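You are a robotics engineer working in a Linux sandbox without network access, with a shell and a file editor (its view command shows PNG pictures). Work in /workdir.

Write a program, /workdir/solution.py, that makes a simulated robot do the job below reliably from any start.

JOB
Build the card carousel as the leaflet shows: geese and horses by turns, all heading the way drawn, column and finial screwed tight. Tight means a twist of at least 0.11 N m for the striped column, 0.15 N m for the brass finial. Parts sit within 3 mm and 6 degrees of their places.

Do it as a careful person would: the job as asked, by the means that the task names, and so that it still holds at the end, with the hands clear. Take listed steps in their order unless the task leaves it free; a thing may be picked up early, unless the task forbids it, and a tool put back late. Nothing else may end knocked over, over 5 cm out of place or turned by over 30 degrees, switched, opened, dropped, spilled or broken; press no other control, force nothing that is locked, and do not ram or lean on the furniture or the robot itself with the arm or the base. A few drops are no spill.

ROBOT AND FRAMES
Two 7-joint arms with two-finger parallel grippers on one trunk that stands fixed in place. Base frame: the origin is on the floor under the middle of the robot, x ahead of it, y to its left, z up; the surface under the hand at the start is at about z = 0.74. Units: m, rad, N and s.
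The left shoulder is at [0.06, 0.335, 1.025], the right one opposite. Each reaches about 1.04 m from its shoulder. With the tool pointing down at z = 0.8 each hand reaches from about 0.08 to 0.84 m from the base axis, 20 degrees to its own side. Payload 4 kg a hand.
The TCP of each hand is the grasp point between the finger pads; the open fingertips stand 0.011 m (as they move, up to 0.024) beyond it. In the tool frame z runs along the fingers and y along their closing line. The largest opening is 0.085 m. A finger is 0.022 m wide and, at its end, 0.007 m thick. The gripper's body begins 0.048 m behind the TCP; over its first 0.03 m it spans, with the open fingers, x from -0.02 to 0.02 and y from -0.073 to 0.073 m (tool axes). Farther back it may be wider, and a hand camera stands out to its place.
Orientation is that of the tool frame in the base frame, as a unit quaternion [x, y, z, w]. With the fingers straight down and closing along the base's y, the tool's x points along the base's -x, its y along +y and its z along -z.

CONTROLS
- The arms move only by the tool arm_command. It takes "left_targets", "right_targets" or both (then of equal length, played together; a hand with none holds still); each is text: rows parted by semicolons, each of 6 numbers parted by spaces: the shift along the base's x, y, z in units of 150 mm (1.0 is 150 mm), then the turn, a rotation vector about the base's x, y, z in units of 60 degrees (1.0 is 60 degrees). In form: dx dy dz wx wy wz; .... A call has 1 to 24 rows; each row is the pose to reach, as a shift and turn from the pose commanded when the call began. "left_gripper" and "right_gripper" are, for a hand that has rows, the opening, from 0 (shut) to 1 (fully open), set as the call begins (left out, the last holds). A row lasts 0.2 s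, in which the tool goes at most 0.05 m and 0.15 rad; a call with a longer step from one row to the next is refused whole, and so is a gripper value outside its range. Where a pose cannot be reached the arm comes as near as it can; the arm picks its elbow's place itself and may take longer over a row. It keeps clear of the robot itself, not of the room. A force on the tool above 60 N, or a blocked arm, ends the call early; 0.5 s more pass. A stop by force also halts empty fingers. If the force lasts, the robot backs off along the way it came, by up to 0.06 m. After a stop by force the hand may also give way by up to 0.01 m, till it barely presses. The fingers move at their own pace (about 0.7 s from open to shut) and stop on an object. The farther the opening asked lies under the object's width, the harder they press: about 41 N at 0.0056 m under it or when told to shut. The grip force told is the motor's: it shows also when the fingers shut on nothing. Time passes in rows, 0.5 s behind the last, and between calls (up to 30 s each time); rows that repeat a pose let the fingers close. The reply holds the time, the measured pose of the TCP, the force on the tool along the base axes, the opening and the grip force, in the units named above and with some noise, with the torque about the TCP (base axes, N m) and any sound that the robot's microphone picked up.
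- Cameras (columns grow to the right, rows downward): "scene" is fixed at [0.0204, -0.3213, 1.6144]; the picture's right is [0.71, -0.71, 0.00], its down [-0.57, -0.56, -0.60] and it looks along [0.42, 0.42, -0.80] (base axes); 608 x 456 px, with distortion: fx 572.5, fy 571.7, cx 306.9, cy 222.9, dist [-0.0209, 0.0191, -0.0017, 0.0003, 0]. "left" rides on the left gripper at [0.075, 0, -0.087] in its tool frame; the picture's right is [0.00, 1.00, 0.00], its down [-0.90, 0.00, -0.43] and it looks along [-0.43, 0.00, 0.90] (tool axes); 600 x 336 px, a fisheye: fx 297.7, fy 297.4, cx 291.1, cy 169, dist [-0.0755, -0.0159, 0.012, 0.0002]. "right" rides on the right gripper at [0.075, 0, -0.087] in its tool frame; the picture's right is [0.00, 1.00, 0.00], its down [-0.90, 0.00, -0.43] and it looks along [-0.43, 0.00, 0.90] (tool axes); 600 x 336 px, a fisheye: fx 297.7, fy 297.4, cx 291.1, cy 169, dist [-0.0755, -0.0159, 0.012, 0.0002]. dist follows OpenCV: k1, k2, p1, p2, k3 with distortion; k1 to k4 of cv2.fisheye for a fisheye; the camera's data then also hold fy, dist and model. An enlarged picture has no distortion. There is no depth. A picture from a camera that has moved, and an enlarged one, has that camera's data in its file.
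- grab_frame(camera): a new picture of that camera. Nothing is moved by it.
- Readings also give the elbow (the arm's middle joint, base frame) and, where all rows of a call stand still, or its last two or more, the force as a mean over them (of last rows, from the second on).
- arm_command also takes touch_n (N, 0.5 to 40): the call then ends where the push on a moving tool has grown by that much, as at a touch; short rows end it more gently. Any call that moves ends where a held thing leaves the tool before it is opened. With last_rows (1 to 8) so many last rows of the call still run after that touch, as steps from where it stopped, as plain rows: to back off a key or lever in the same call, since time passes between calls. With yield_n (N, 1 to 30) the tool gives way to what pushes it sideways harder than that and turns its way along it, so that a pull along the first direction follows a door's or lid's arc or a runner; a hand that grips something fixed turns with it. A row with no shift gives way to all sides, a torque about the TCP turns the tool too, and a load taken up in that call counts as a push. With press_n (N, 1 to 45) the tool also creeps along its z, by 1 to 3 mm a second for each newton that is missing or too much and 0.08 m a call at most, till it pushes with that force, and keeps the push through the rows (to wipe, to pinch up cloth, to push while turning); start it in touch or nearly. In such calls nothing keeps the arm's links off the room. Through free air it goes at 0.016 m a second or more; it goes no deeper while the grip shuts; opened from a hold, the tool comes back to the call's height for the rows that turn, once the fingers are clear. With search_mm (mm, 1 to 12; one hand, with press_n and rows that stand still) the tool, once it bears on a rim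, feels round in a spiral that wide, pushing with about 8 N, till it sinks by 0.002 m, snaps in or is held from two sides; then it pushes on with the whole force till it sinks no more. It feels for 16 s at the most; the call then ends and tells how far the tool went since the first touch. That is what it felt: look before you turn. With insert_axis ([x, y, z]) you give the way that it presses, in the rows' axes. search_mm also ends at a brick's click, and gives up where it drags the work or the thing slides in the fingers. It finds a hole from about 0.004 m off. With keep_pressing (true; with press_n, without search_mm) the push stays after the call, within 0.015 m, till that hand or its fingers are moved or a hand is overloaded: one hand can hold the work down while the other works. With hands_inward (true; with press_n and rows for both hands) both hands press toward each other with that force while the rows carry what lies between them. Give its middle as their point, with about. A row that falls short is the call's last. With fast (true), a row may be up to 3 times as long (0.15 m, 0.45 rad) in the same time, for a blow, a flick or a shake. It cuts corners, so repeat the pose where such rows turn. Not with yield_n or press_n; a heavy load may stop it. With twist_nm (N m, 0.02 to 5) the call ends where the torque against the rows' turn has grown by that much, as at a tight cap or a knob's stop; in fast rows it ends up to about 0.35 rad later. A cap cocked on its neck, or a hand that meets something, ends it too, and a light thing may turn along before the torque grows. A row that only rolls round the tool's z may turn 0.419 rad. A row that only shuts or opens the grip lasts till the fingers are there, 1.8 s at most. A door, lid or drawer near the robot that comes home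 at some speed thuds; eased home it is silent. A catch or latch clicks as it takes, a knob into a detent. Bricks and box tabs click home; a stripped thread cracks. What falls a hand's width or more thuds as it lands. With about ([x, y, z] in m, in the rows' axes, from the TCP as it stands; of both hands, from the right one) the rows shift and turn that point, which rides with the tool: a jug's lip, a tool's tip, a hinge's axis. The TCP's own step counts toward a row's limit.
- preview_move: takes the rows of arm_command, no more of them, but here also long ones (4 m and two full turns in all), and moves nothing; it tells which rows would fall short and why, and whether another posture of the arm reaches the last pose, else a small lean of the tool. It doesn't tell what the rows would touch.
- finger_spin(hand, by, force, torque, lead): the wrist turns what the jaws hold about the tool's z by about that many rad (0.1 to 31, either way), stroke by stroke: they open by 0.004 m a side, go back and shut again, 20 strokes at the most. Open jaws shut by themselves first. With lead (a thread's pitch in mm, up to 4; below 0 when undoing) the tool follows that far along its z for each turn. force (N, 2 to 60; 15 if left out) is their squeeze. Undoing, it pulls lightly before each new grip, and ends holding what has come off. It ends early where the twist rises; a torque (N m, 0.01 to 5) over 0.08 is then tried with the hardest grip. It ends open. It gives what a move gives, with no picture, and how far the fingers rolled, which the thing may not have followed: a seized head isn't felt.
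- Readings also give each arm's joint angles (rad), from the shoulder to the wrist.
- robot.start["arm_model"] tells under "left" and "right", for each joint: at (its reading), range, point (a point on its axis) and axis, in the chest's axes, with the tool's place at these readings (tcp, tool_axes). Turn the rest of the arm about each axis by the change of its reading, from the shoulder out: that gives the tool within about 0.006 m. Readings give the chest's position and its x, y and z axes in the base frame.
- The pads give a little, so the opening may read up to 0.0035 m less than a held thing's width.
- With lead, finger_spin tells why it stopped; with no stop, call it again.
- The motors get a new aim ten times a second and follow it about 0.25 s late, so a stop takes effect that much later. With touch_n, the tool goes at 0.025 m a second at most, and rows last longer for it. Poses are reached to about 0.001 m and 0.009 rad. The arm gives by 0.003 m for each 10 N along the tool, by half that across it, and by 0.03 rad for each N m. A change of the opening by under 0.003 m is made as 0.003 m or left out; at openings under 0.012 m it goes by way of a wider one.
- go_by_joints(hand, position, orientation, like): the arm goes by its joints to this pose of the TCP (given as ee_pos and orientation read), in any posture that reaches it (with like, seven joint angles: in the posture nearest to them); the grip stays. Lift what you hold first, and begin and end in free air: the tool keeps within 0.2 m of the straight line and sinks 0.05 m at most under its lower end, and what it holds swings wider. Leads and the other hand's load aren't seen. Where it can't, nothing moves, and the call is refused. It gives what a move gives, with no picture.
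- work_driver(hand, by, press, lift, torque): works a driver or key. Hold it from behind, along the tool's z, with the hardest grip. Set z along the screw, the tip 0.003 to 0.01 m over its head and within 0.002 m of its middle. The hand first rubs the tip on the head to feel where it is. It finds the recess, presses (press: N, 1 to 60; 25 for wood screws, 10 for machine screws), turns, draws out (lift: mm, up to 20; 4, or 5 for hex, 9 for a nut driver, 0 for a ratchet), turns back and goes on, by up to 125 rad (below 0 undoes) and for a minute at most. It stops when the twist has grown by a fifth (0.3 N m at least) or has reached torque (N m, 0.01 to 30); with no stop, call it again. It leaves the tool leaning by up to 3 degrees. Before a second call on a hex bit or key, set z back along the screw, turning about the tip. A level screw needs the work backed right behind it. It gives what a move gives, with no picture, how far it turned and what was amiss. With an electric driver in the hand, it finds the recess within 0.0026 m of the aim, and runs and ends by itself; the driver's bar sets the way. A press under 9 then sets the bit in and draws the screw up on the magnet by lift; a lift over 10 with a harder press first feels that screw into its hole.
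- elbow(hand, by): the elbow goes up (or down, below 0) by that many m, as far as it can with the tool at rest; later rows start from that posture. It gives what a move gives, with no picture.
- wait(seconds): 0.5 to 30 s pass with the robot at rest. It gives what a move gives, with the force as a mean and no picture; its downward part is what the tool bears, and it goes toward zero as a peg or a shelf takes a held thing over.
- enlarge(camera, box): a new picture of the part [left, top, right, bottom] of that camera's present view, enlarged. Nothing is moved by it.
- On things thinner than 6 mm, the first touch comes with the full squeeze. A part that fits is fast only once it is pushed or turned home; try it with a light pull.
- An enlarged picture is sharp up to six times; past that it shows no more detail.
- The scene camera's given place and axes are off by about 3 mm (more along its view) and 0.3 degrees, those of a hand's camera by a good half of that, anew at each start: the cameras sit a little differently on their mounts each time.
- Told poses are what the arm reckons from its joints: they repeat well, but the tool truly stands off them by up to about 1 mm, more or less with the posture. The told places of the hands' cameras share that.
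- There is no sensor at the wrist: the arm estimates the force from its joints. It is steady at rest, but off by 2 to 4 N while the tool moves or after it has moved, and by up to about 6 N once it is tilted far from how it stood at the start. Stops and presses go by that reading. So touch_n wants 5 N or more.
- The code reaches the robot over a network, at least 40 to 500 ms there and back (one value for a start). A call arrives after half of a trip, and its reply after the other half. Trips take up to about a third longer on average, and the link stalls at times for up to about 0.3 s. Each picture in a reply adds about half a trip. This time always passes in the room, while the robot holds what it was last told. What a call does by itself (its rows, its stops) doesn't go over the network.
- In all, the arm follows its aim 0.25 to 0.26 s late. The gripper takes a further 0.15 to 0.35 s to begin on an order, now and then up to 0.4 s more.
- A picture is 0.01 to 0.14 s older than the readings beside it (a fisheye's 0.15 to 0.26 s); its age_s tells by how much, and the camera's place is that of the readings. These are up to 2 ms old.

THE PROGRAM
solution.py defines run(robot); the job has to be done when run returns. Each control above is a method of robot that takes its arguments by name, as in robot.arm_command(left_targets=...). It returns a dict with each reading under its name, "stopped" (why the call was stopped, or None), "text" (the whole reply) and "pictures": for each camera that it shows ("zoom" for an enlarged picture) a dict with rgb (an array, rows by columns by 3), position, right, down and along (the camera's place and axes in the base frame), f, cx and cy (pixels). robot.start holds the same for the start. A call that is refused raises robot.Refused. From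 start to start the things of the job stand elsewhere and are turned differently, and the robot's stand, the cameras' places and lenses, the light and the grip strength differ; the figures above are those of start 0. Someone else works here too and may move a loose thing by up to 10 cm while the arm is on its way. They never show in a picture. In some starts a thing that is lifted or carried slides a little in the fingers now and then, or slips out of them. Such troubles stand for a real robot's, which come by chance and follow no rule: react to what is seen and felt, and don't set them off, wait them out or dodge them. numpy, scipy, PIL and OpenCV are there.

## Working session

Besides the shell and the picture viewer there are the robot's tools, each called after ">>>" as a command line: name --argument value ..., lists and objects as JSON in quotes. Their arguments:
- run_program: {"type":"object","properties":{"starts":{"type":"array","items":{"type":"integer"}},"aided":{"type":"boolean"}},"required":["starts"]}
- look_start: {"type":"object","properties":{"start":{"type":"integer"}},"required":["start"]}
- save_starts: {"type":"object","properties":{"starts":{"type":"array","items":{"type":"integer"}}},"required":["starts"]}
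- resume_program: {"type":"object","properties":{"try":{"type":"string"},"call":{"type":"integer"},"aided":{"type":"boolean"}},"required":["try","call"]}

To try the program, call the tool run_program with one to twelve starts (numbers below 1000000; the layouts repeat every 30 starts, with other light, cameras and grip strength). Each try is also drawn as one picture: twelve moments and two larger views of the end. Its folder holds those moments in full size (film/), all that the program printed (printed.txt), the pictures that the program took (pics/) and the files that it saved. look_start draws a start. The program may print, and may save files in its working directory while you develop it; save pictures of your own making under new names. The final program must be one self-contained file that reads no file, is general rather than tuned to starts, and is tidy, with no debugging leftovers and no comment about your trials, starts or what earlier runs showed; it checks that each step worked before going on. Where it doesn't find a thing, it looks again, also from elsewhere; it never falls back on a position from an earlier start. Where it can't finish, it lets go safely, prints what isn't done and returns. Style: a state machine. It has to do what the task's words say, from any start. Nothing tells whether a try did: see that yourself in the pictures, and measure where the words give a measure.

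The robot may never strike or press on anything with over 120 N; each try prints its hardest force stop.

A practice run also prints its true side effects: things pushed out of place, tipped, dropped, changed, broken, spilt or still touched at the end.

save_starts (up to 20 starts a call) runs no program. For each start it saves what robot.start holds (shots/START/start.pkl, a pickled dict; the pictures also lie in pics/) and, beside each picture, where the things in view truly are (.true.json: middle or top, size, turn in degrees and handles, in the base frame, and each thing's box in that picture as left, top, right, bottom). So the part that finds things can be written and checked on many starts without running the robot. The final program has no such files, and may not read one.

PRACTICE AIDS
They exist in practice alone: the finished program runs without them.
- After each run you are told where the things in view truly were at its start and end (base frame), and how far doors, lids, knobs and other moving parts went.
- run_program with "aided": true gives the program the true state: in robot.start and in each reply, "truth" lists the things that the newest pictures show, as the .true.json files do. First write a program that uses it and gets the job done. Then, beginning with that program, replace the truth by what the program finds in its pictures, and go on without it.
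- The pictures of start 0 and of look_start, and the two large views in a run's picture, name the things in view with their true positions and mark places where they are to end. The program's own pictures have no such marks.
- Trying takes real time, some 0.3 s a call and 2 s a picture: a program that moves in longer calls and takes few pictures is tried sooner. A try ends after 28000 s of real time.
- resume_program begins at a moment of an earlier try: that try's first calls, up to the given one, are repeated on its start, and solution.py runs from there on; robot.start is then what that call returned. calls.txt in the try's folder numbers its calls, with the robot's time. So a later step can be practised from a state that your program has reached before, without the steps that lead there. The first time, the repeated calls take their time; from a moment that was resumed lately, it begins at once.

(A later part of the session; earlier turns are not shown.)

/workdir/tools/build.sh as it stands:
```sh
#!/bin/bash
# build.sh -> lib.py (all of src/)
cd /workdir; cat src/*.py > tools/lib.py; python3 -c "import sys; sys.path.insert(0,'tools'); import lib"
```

```bash
cd /workdir && wc -l src/*.py && cat src/50_job.py
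```

```text
   194 src/00_head.py
   266 src/10_vision.py
   130 src/15_survey.py
   122 src/20_shapes.py
   251 src/25_kinds.py
   241 src/30_hand.py
   279 src/35_room.py
   260 src/40_plan.py
   222 src/45_eyes.py
   397 src/50_job.py
  2362 total


# ---------------------------------------------------------------- the job

class State(Enum):
    SURVEY = auto()
    CALIBRATE = auto()
    FIND = auto()
    PICK = auto()
    RELAY = auto()
    MOUNT = auto()
    SCREW = auto()
    CHECK = auto()
    STRAIGHTEN = auto()
    TURN_DECK = auto()
    REVIEW = auto()
    LOOK_OVER = auto()
    RECOVER = auto()
    FINISH = auto()
    DONE = auto()


PROBES = millimetres((0, 0, 0), (0, 0, 0), (1.8, 0, 0), (-1.8, 0, 0),  # where to aim at a seat, miss after miss
                     (0, 1.3, 0), (0, -1.3, 0), (3.5, 0, 0), (-3.5, 0, 0))
STROKE, SNUG, PRESS = 188 * DEG, 8 * DEG, 4.0
TROUBLES_PER_STEP, RELAYS_PER_STEP, STRAIGHTENINGS_PER_PART, STROKES_PER_PART = 10, 10, 3, 40


class Job:
    def __init__(self, robot):
        self.link = Link(robot)
        self.hands = [Hand(self.link, side) for side in ("left", "right")]
        self.room = Room()
        self.pilot = Pilot(self.hands, self.room)
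        self.planner = Planner(self.pilot)
        self.eyes = Eyes(self.planner)
        self.calibrated = self.reviewed = self.looked_over = False
        self.part = None  # the part of this step, once it is chosen
        self.troubles, self.relays, self.misses, self.straightenings = Counter(), Counter(), Counter(), Counter()
        self.state = State.SURVEY

    @property
    def step(self):
        return len(STEPS) - len(self.room.to_do())

    def run(self):
        while self.state is not State.DONE:
            self.planner.doubt = 0.04 * self.troubles[self.step]
            try:
                self.state = getattr(self, self.state.name.lower())()
            except Trouble as trouble:
                print(f"{self.state.name}: {trouble}")
                self.troubles[self.step] += 1
                self.state = State.RECOVER if self.troubles[self.step] < TROUBLES_PER_STEP else State.FINISH

    def pending(self):
        """The state in which the job goes on."""
        if not self.calibrated:
            return State.CALIBRATE
        if self.room.load:
            return State.RELAY if self.room.load.taken_lying and not self.room.load.part.kind.foot else State.MOUNT
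        self.part = self.part or next((part for part in self.room.mounted() if not part.checked), None)
        if self.part and self.part.mounted:
            return State.SCREW if self.part.kind.twist and not self.part.tight else State.CHECK
        if not self.room.to_do():
            return State.FINISH if self.looked_over else State.LOOK_OVER
        return State.REVIEW if self.room.to_do()[0] is CANOPY and not self.reviewed else State.FIND

    # ------------------------------------------------------------ states

    def survey(self):
        """Looks over the whole table."""
        self.eyes.overlook()
        self.eyes.read_views(self.part)
        return self.pending()

    def calibrate(self):
        """Learns how each camera sits on its hand, and reads the survey anew with that."""
        for hand in self.hands:
            self.eyes.calibrate(hand)
        self.calibrated, self.room.mat, self.room.holders = True, None, []
        self.eyes.read_views(self.part)
        return State.FIND

    def find(self):
        """Takes a close look where the survey has spotted the next part, until it is found."""
        room = self.room
        if not self.part or not self.part.pose:
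            self.part = min(room.loose(self.part.kind if self.part else room.to_do()[0]),
                            key=lambda part: level_distance(part.pose.p, room.carousel.p) if part.pose else np.inf)
        part = self.part
        while part.pose and not self.eyes.examine(part):
            room.blanks.append(part.middle)
            part.pose = room.leads.pop(0) if room.leads else None
        if not part.pose:
            raise Trouble(f"the {part.kind.name} is not in sight")
        fell, room.leads, room.blanks, room.left_at = room.left_at is not None, [], [], None
        if fell and part.kind is CANOPY and level_distance(part.pose.p, room.carousel.p) > CANOPY_RADIUS:
            self.part = None
            return State.REVIEW
        return State.PICK

    def pick(self):
        """Takes the part with a grip that also suits its seat, or else a place on the way there."""
        part, kind, planner = self.part, self.part.kind, self.planner
        direct = (kind.foot or not part.lying) and planner.transfer(part, self.room.places(kind, part.lying))
        if not direct and kind in FIGURES and (not part.lying or self.relays[self.step] % 4):
            if planner.transfer(part, [(0.0, part.pose)]):
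                return State.TURN_DECK
        plan = direct or planner.transfer(part, planner.way_stations(part))
        if not plan:
            raise Trouble(f"no hand can get at the {kind.name}")
        _, hand, grip = plan
        self.reach_for(hand, part, grip)
        self.take_hold(hand, grip)
        load = self.room.load = Load(hand, part, grip, part.pose)
        closing = hand.pose.R[:, 1]
        load.place_at(part.pose.shifted(dot(hand.pose.p - part.middle, closing) * closing))
        if kind.foot and UPRIGHT < part.pose.lean < 10 * DEG:
            hand.move(load.pose().erect() @ load.grip.tool)  # or its foot would jam as it is drawn out
        on_axis_of_carousel = level_distance(part.pose.p, self.room.carousel.p) < 10 * MM
        self.rise(hand, (HOVER + (kind.mouth - part.pose.p[2] if on_axis_of_carousel else 0)) * EZ, 4 * MM)
        return State.MOUNT if direct else State.RELAY

    def relay(self):
        """Sets the part down so that the next grip is a better one."""
        load = self.room.load
        self.relays[self.step] += 1
        places = self.planner.way_stations(load.part) + [(5.0, load.source)]
        choice = self.planner.place(load.hand, load.part, load.grip, places)
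        if not choice or self.relays[self.step] > RELAYS_PER_STEP:
            raise Trouble(f"the {load.part.kind.name} cannot be brought to its seat")
        self.set_down(choice[1])
        return State.FIND

    def mount(self):
        """Puts the part in the hand onto the carousel."""
        room, load = self.room, self.room.load
        hand, part, kind = load.hand, load.part, load.part.kind
        choice = (self.planner.place(hand, part, load.grip, room.places(kind, load.taken_lying))
                  or self.planner.place(hand, part, load.grip, room.places(kind, True)))
        if not choice:
            return State.RELAY
        seat = room.carousel.inverse() @ choice[1]
        mouth, rest = (Pose(at_height(seat.p, z), seat.R) for z in (kind.mouth, kind.seat + kind.thread))
        self.eyes.sight(mouth)
        load.goal = room.carousel @ rest
        self.pilot.travel(hand, room.carousel @ mouth.shifted(HOVER * EZ) @ load.grip.tool)
        if kind.foot:
            self.eyes.measure_foot(mouth)
        else:
            self.eyes.measure_load()
        self.line_up(room.carousel @ mouth @ Pose(PROBES[self.misses[part] % len(PROBES)]))
        foot = self.lower_to(rest.p[2], lightly=bool(kind.foot))
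        if foot.p[2] < (mouth.p[2] + rest.p[2]) / 2:
            if room.is_seat(kind, room.carousel @ rest):
                room.add_to_carousel(part, room.carousel @ rest)
            else:
                part.pose = room.left_at = room.carousel @ rest
            self.let_go()
            return self.pending()
        on_rim = foot.p[2] < kind.mouth + 10 * MM
        if on_rim:
            load.place_at(Pose(at_height(foot.p, kind.mouth), foot.R))  # the rim tells the foot's true height
        self.rise(hand, HOVER * EZ, 4 * MM)
        self.misses[part] += 1
        if self.misses[part] % 4 == 0 or not on_rim:
            raise Trouble(f"the {kind.name} does not go into its seat")
        return State.MOUNT

    def screw(self):
        """Turns the part clockwise, stroke by stroke, until it is down its thread and feels tight.

        The twist is felt only roughly, so one sign of tightness is not trusted alone.
        """
        part, kind = self.part, self.part.kind
        choice = self.planner.turning([part], -STROKE - 2 * SNUG)
        if not choice:
            raise Trouble(f"no hand can turn the {kind.name}")
        _, hand, _, grip = choice
        self.reach_for(hand, part, grip)
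        start, signs = part.pose @ grip.tool, deque(maxlen=3)
        for _ in range(STROKES_PER_PART):
            ahead, last = kind.run_down - part.turned, kind.home - kind.run_down + 2 * DEG
            turned, stops, twist = self.stroke(hand, grip, np.clip(ahead, last, STROKE), brisk=ahead > last)
            part.turned += turned
            signs.append(stops + (twist > kind.twist + 0.02) + (twist > 2 * kind.twist))
            if sum(signs) >= 3 and part.turned > kind.home:
                self.take_hold(hand, grip)
                hand.roll(-SNUG, 0.04)  # without the push, which relieves the thread
                hand.grip(grip.opening)
                part.pose, part.tight = Pose(at_height(self.room.carousel.p, kind.seat), part.pose.R), True
                self.clear_of(hand, part)
                return State.CHECK
            hand.roll(turned, 0.4)
            hand.move(start)
        raise Trouble(f"the {kind.name} does not get tight")

    def check(self):
        """Looks whether the part sits in its place."""
        part = self.part
        pose = self.eyes.inspect(part)
        if not pose or np.linalg.norm(pose.p - part.pose.p) > 2.5 * MM or pose.lean > 5.5 * DEG:
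            if not part.tight:
                part.pose = self.room.left_at = pose or part.pose
                part.mounted = False
            raise Trouble(f"the {part.kind.name} does not sit in its place")
        if part.kind in FIGURES and pose.lean > UPRIGHT and self.straightenings[part] < STRAIGHTENINGS_PER_PART:
            return State.STRAIGHTEN
        part.checked, self.part = True, None
        return self.pending()

    def straighten(self):
        """Pinches a figure that leans in its slot, which draws it upright."""
        self.straightenings[self.part] += 1
        self.lead_round([self.part], 0.0)
        return State.CHECK

    def turn_deck(self):
        """Turns the deck by one of its figures, to bring the free seats within reach."""
        self.relays[self.step] += 1
        to_the_robot = min((wrap(np.pi - bearing(place.p - self.room.carousel.p))
                            for _, place in self.room.places(self.part.kind, self.part.lying)), key=abs)
        angle = np.copysign(45 * DEG, to_the_robot)
        if self.relays[self.step] > RELAYS_PER_STEP or not self.lead_round(self.room.mounted(*FIGURES), angle):
            raise Trouble(f"no seat for the {self.part.kind.name} is within reach")
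        return State.FIND

    def review(self):
        """Looks at all figures once more, before the canopy covers them."""
        for part in self.eyes.doubtful_figures():
            part.checked = False
        self.reviewed = True
        return self.pending()

    def look_over(self):
        """Looks under the canopy whether all figures have stayed in their seats."""
        self.looked_over = True
        for part in self.eyes.missing_figures():
            part.checked = False
        return State.FINISH

    def recover(self):
        """Frees the hands, and has everything looked at anew."""
        load = self.room.load
        if load and not load.hand.holds(load.grip):
            over_its_goal = load.goal and level_distance(load.pose().p, load.goal.p) < 15 * MM
            load.part.pose, self.room.left_at, self.room.load = None, load.goal if over_its_goal else load.pose(), None
        for hand in self.hands:
            hand.settle()
            if hand.pose.p[2] < 1.0:
                if not self.room.load_of(hand) and hand.reading("grasp_force") > 5:
                    hand.grip(hand.width + 12 * MM)
                hand.shift(min(0.1, 1.02 - hand.pose.p[2]) * way_out(hand.pose), 0.012)
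                hand.settle()
        return State.SURVEY

    def finish(self):
        """Puts down what is still held, clears the hands and tells what is not done."""
        undone = [kind.name for kind in self.room.to_do()]
        letting_go = [self.recover, self.give_back, self.drop_gently] if undone else []
        for action in letting_go + [partial(self.pilot.park, hand) for hand in self.hands]:
            try:
                action()
            except Trouble as trouble:
                print(f"FINISH: {trouble}")
        print("Not done: " + ", ".join(undone) if undone else "The carousel is built.")
        return State.DONE

    # ------------------------------------------------------------ handling

    @staticmethod
    def rise(hand, by, step):
        stopped = hand.shift(by, step)
        if stopped:
            raise Trouble(f"the {hand.side} hand was stopped on its way up: {stopped}")

    def clear_of(self, hand, part):
        self.rise(hand, over(hand.pose, hand.width, part.top).p - hand.pose.p, 0.012)

    def reach_for(self, hand, part, grip):
        """Brings the open fingers round the part, after a last look from above."""
        self.pilot.travel(hand, over(part.pose @ grip.tool, grip.opening, part.top), grip.opening)
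        self.eyes.last_look(hand, part)
        self.descend(hand, part, grip)

    def descend(self, hand, part, grip):
        goal = part.pose @ grip.tool
        hand.move(over(goal, grip.opening, part.top, 6 * MM))
        if hand.shift(goal.p - hand.pose.p, 4 * MM, touch_n=10) and hand.pose.p[2] > goal.p[2] + 1.5 * MM:
            self.room.bumps.append(goal)
            raise Trouble(f"the fingers met something on their way down to the {part.kind.name}")

    def take_hold(self, hand, grip):
        hand.grip(0.0)
        if not hand.holds(grip):
            raise Trouble(f"the fingers did not close on the {self.part.kind.name}")

    def lead_round(self, figures, angle):
        """Pinches one of these figures upright and leads it round by the angle; returns whether one was in reach."""
        choice = self.planner.turning(figures, angle)
        if choice:
            _, hand, figure, grip = choice
            grip = replace(grip, opening=grip.opening + 7 * MM)
            self.pilot.travel(hand, over(figure.pose @ grip.tool, grip.opening, figure.top), grip.opening)
            self.eyes.locate_carousel(hand)
            self.descend(hand, figure, grip)
            self.take_hold(hand, grip)
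            if angle:
                hand.roll(angle, 0.04, about=at_height(self.room.carousel.p - hand.pose.p, 0).tolist())
                self.room.move_carousel(self.room.carousel.spun(angle))
            hand.grip(grip.opening)
            self.clear_of(hand, figure)
        return bool(choice)

    def line_up(self, mouth):
        """Brings the load's foot down to just above this pose, correcting its way as it goes."""
        load = self.room.load
        for _ in range(7):
            foot = load.pose(load.hand.glance().tool)
            off, height = at_height(mouth.p - foot.p, 0), foot.p[2] - mouth.p[2]
            if height < 4.5 * MM and np.linalg.norm(off) < 0.6 * MM:
                return
            askew = turn_vector(mouth.R @ foot.R.T)
            askew = askew if np.linalg.norm(askew) > 0.7 * DEG else np.zeros(3)
            move = off + ((2.5 if 4.5 * MM < height < 12 * MM else 8) * MM - height) * EZ
            row = np.append(move - np.cross(askew, foot.p - load.hand.pose.p), askew)
            if load.hand.send([row * k / 4 for k in (1, 2, 3, 4, 4)], touch_n=9):
                return

    def lower_to(self, z, lightly=False):
        """Lowers the load's foot to this height, or until it bears on something; returns the load's pose.

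        Lightly, it ends a hair above that height: a push off the axis would rock the deck.
        """
        load, aim = self.room.load, z + (0.6 if lightly else -4) * MM
        for force in (6, 8):
            load.hand.shift((aim - load.pose().p[2]) * EZ, 1.3 * MM, touch_n=force)
            if not load.hand.holds(load.grip):
                raise Trouble(f"the {load.part.kind.name} has left the fingers")
            if load.pose().p[2] < z + 2 * MM:
                break
        return load.pose()

    def stroke(self, hand, grip, angle, brisk):
        """Grips, turns clockwise and lets go; returns the turn, how often a twist stopped it, and the last twist.

        Pressing down keeps the base from turning along. A stop by twist turns the hand back a little,
        so a short slow turn follows it.
        """
        def turned():
            return wrap(midway - hand.pose.yaw) + angle / 2

        self.take_hold(hand, grip)
        midway, stops = hand.pose.yaw - angle / 2, 0
        step, limit = (0.16, 0.35) if brisk else (0.06, 0.25)
        while stops < 3 and turned() < angle - 2 * SNUG:
            if not hand.roll(turned() - angle, step, press_n=PRESS, twist_nm=limit):
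                break
            hand.roll(-SNUG, 0.04, press_n=PRESS)
            stops += 1
        loaded = hand.reading("ft_torque")[2]
        hand.grip(grip.opening)
        return turned(), stops, loaded - hand.reading("ft_torque")[2]

    def let_go(self):
        load, self.room.load = self.room.load, None
        load.hand.grip(load.grip.opening)
        self.clear_of(load.hand, load.part)

    def set_down(self, place):
        load = self.room.load
        self.pilot.travel(load.hand, place.shifted(HOVER * EZ) @ load.grip.tool)
        into_holder = load.part.kind.foot and not load.taken_lying
        if not into_holder:
            self.eyes.measure_load()
        self.line_up(place.shifted((TAB_LENGTH if into_holder else 3 * MM) * EZ))
        self.lower_to(place.p[2])
        load.part.pose = self.room.left_at = place
        self.let_go()

    def give_back(self):
        if self.room.load:
            self.set_down(self.room.load.source)

    def drop_gently(self):
        """Lowers a load that could not be given back onto whatever is below it, and lets go."""
        load = self.room.load
        if load:
            load.hand.settle()
            load.hand.shift(-self.room.over_floor(load.pose().point(load.part.kind.surface)) * EZ, 4 * MM, touch_n=6)
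            load.part.pose = load.pose()
            self.let_go()


def run(robot):
    Job(robot).run()
```

```bash
cd /workdir; cat tools/sol.sh; cat tools/devhook.py
```

```text
#!/bin/bash
# sol.sh ["RUN/state.pkl ..."] [stop expr] [statement on job j]  -> dev stub (the state is chosen by the start's number)
cd /workdir; bash tools/build.sh
cat > solution.py <<F
import sys,os; sys.path.insert(0,'/workdir/tools')
import devhook
from lib import *
def run(robot):
    devhook.G['stop']=lambda j: ${2:-sum(j.troubles.values())>0}
    start=os.getcwd().split('_start')[-1]
    states=['/workdir/runs/'+s for s in "$1".split() if '_start%s/'%start in s]
    j=devhook.make(robot,states[0] if states else None)
    ${3:-pass}
    j.run()
F
# development wrapper: logs, overlays, resume.
import sys,os,pickle,time,glob,io
sys.path.insert(0,'/workdir/tools')
import lib
from lib import *
np.set_printoptions(precision=1,suppress=True,linewidth=200)
KINDS={k.name:k for k in [BASE]+STEPS}
G=dict(n=0,calls=0,job=None,truth={},t0=time.time(),pics=True,stop=None,previews=0,after=None)
def log(*a):
    with open('log.txt','a') as f: print('[%d %.0fs]'%(G['calls'],time.time()-G['t0']),*a,file=f)
class P(pickle.Pickler):
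    def persistent_id(s,o):
        if isinstance(o,Kind): return ('kind',o.name)
        if G['job'] is not None and o is G['job'].link.robot: return ('robot',0)
class U(pickle.Unpickler):
    def persistent_load(s,i): return KINDS[i[1]] if i[0]=='kind' else s.robot
def load(path,robot=None):
    u=U(open(path,'rb')); u.robot=robot; return u.load()
def dump(o,path): P(open(path,'wb')).dump(o)
def draw(v,shape,pose):
    im=np.nan_to_num(getattr(v,'raw',v.rgb)).astype(float); im[np.isnan(v.rgb[...,0])]*=[.6,.6,1.5]
    im=(255*(im.clip(0,255)/255)**.75).astype(np.uint8)[...,::-1].copy()
    for u in v.project(seen_outline(shape,pose,v)[:,0]): cv2.circle(im,tuple(int(x) for x in np.round(u*8).clip(-1e5,1e5)),9,(255,0,255),-1,cv2.LINE_AA,3)
    return im
def freeze(view):
    v=View.__new__(View); v.__dict__.update(view.__dict__); v.nan=np.packbits(np.isnan(v.rgb[...,0])); v.rgb=None; v.raw=cv2.imencode('.png',v.raw)[1]; return v
def truth_of(kind,near):
    T=[t for t in G.get('last',[]) if t['name'].split()[-1]==kind.name]
    return min(T,key=lambda t:np.linalg.norm(np.array(t['centre'])-near)) if T else None
def tstr(kind,pose):
    m=pose.point(kind.middle); t=truth_of(kind,m)
    return '' if not t else 'TRUE d%s tilt %s yaw %s (est lean %.1f yaw %.0f)'%(((np.array(t['centre'])-m)*1000).round(),t['tilt'],t['yaw'],pose.lean/DEG,pose.yaw/DEG)
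def cur():
    j=G['job']; return j.part.kind if j.part else (j.room.to_do()+[FLAG])[0]
def install():
    call0,view0,find0=Link.call,View.__init__,lib.find
    def vinit(s,*a): view0(s,*a); s.raw=s.rgb.astype(np.uint8)
    def find(views,shape,guess,spans,frame=None,blank=None):
        p,s=find0(views,shape,guess,spans,frame,blank); G['n']+=1; who=sys._getframe(1).f_code.co_name; f=guess
        kind=cur(); name='f%03d_%s_%s'%(G['n'],kind.name,who)
        log('  ',name,'sup %.2f'%s,'p',p.p*1000,'loc',(p.p-f.p)@f.R*1000,'rot',turn_vector(f.R.T@p.R)/DEG,tstr(kind,p) if shape is kind.shape or shape is kind.foot else '')
        if G['pics']:
            cv2.imwrite(name+'.jpg',np.hstack([draw(v,shape,p) for v in views]),[1,88])
            if who!='fit_freely': pickle.dump(([freeze(v) for v in views],f,p,spans,frame,G.get('last')),open(name+'.pkl','wb'))
        return p,s
    def call(s,control,**a):
        if control!='preview_move': G['calls']+=1
        else: G['previews']+=1
        r=call0(s,control,**a); j=G['job']
        if control=='preview_move':
            if 'fall short' in r['text']: log('      preview',sys._getframe(2).f_code.co_name,[l[:150] for l in r['text'].split('\n') if 'fall short' in l])
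            return r
        if r.get('pictures'): G['last']=r.get('truth') or []
        for t in r.get('truth') or []: G['truth'].setdefault(t['name'],[]).append((G['calls'],t))
        side='left' if 'left_targets' in a else 'right' if 'right_targets' in a else a.get('hand')
        opts={k:v for k,v in a.items() if 'targets' not in k and k not in('position','orientation','like')}
        extra=[l for l in r['text'].split('\n') if l and not l.startswith(('t:','left_','right_','chest','left joints','right joints','stopped'))] if side else []
        if side and (opts or r['stopped'] or extra):
            log('     ',side[0],opts,'p',np.array(r[side+'_ee_pos'])*1000,'F',np.array(r[side+'_ft_force']),'Tz %.2f'%r[side+'_ft_torque'][2],'w %.1f g %.0f'%(r[side+'_width']*1000,r[side+'_grasp_force']),(r['stopped'] or '')[:90],[e[:140] for e in extra] or '',[(t['name'][-6:],t['yaw']) for t in r.get('truth') or [] if t['name'][-4:] in('nial','base','lumn')] if j.state is State.SCREW else '')
        if side and (r[side+'_joint angles'][5]<.15 or control=='go_by_joints'): log('      JOINTS',side,control,np.round(r[side+'_joint angles'],2).tolist())
        if control=='grab_frame' and j.room.load and j.room.load.hand.side==a['camera']:
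            ld=j.room.load; v=View(r['pictures'][a['camera']],ld.hand.mount_error)
            log('      glance foot',(ld.pose(v.tool).p*1000).round(2).tolist())
        if G['after']: G['after'](j,control,a,r)
        return r
    lib.find,Link.call,View.__init__=find,call,vinit
    for st in State:
        if st is State.DONE: continue
        def wrapped(s,f=getattr(Job,st.name.lower()),st=st):
            if s.state is not st: return f(s)
            log('==',st.name,cur().name,s.step,'t=%.0f'%s.link.readings['t'],'previews',G['previews'])
            if st in (State.FIND,State.FINISH) and s.step and G['truth']:
                T=[t for L in G['truth'].values() for c,t in L if c>G['calls']-8]; T={(t['name'],round(bearing(np.array(t['centre'])-s.room.carousel.p)*3/np.pi+.01)*(t['name'][9:12]!='dec')):t for t in T}
                log('   truth',[(t['name'][9:12],round(t['centre'][2]*1000),t['tilt']) for t in T.values() if t['name'][9:12] in('goo','hor','dec') and level_distance(t['centre'],s.room.carousel.p)<.07])
            if G['stop'] and G['stop'](s): return State.DONE
            views=s.eyes.views; s.eyes.views=[] if s.calibrated else views; rd=s.link.readings; s.link.readings=None
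            G['dump']=(G['calls'],G['previews'])
            dump(s,'state_%04d.pkl'%(G['calls']+G['previews'])); s.eyes.views=views; s.link.readings=rd
            try: return f(s)
            except Trouble as t: log('!! TROUBLE',t); raise
        setattr(Job,st.name.lower(),wrapped)
    rv=Eyes.read_views
    def read_views(s,*a):
        j=G['job']
        if G['pics']: pickle.dump([(h.side,v.raw,{k:x for k,x in v.__dict__.items() if k not in('rgb','raw')}) for h,v in s.views],open('views%d.pkl'%s.surveys,'wb'))
        if sum(j.troubles.values()):
            T={(t['name'],tuple(t['centre'])):t for L in G['truth'].values() for c,t in L if c>G['calls']-26}; pickle.dump(list(T.values()),open('truth%d.pkl'%s.surveys,'wb'))
            log('   TRUTH',[(t['centre'],t['yaw'],t['tilt']) for t in T.values() if t['name'].endswith(cur().name)])
        rv(s,*a); log('   mat',s.room.mat.p*1000,round(s.room.mat.yaw/DEG),'leaflet',s.room.leaflet.p*1000,round(s.room.leaflet.yaw/DEG),'; '.join('%s %s'%(p.kind.name,(p.middle*1000).round() if p.pose else None) for p in s.room.parts if not p.mounted or p.kind is BASE))
    Eyes.read_views=read_views
    tr=Planner.transfer
    def transfer(s,part,places):
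        r=tr(s,part,places)
        if r: t=part.pose@r[2].tool; log('   plan %.2f w%.0f o%.0f'%(r[0],r[2].width*1000,r[2].opening*1000),r[1].side,'z',t.R[:,2].round(2).tolist(),'x',t.R[:,0].round(2).tolist())
        return r
    Planner.transfer=transfer
install()
def make(robot,state=None):
    G.update(n=0,calls=0,previews=0,truth={},t0=time.time())
    if state:
        job=load(state,robot); job.link.readings=robot.start; G['calls']=int(state[-8:-4])
    else: job=Job(robot)
    G['job']=job
    if 't' not in robot.start or 'left_ee_pos' not in robot.start: job.link.call('wait',seconds=0.5)
    return job
def run(robot,state=None): make(robot,state).run()
def inject(plans):
    "opens the fingers once, at a random moment of carrying, in the given steps"
    start=int(os.getcwd().split('_start')[-1]); rnd=np.random.default_rng(start); todo={k:rnd.integers(0,4) for k in plans.get(start,[])}; send0=Hand.send
    def send(s,rows,**o):
        j=G['job']; load=j.room.load_of(s)
        if load and not o and len(rows)>2 and j.state in(State.MOUNT,State.RELAY) and j.step in todo and sys._getframe(1).f_code.co_name=='follow':
            todo[j.step]-=1
            if todo[j.step]<0:
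                del todo[j.step]; k=int(rnd.integers(1,len(rows))); send0(s,rows[:k]); log('DROP',load.part.kind.name,load.pose().p*1000)
                more=[np.append(r[:3]-rows[k-1][:3],np.zeros(3)) for r in rows[k:k+3]]
                send0(s,more,**{s.side+'_gripper':load.grip.opening/FULL_OPENING}); s.shift(.02*way_out(s.pose)); s.grip(0)
                return 'the held thing left the tool (injected)'
        return send0(s,rows,**o)
    Hand.send=send
```

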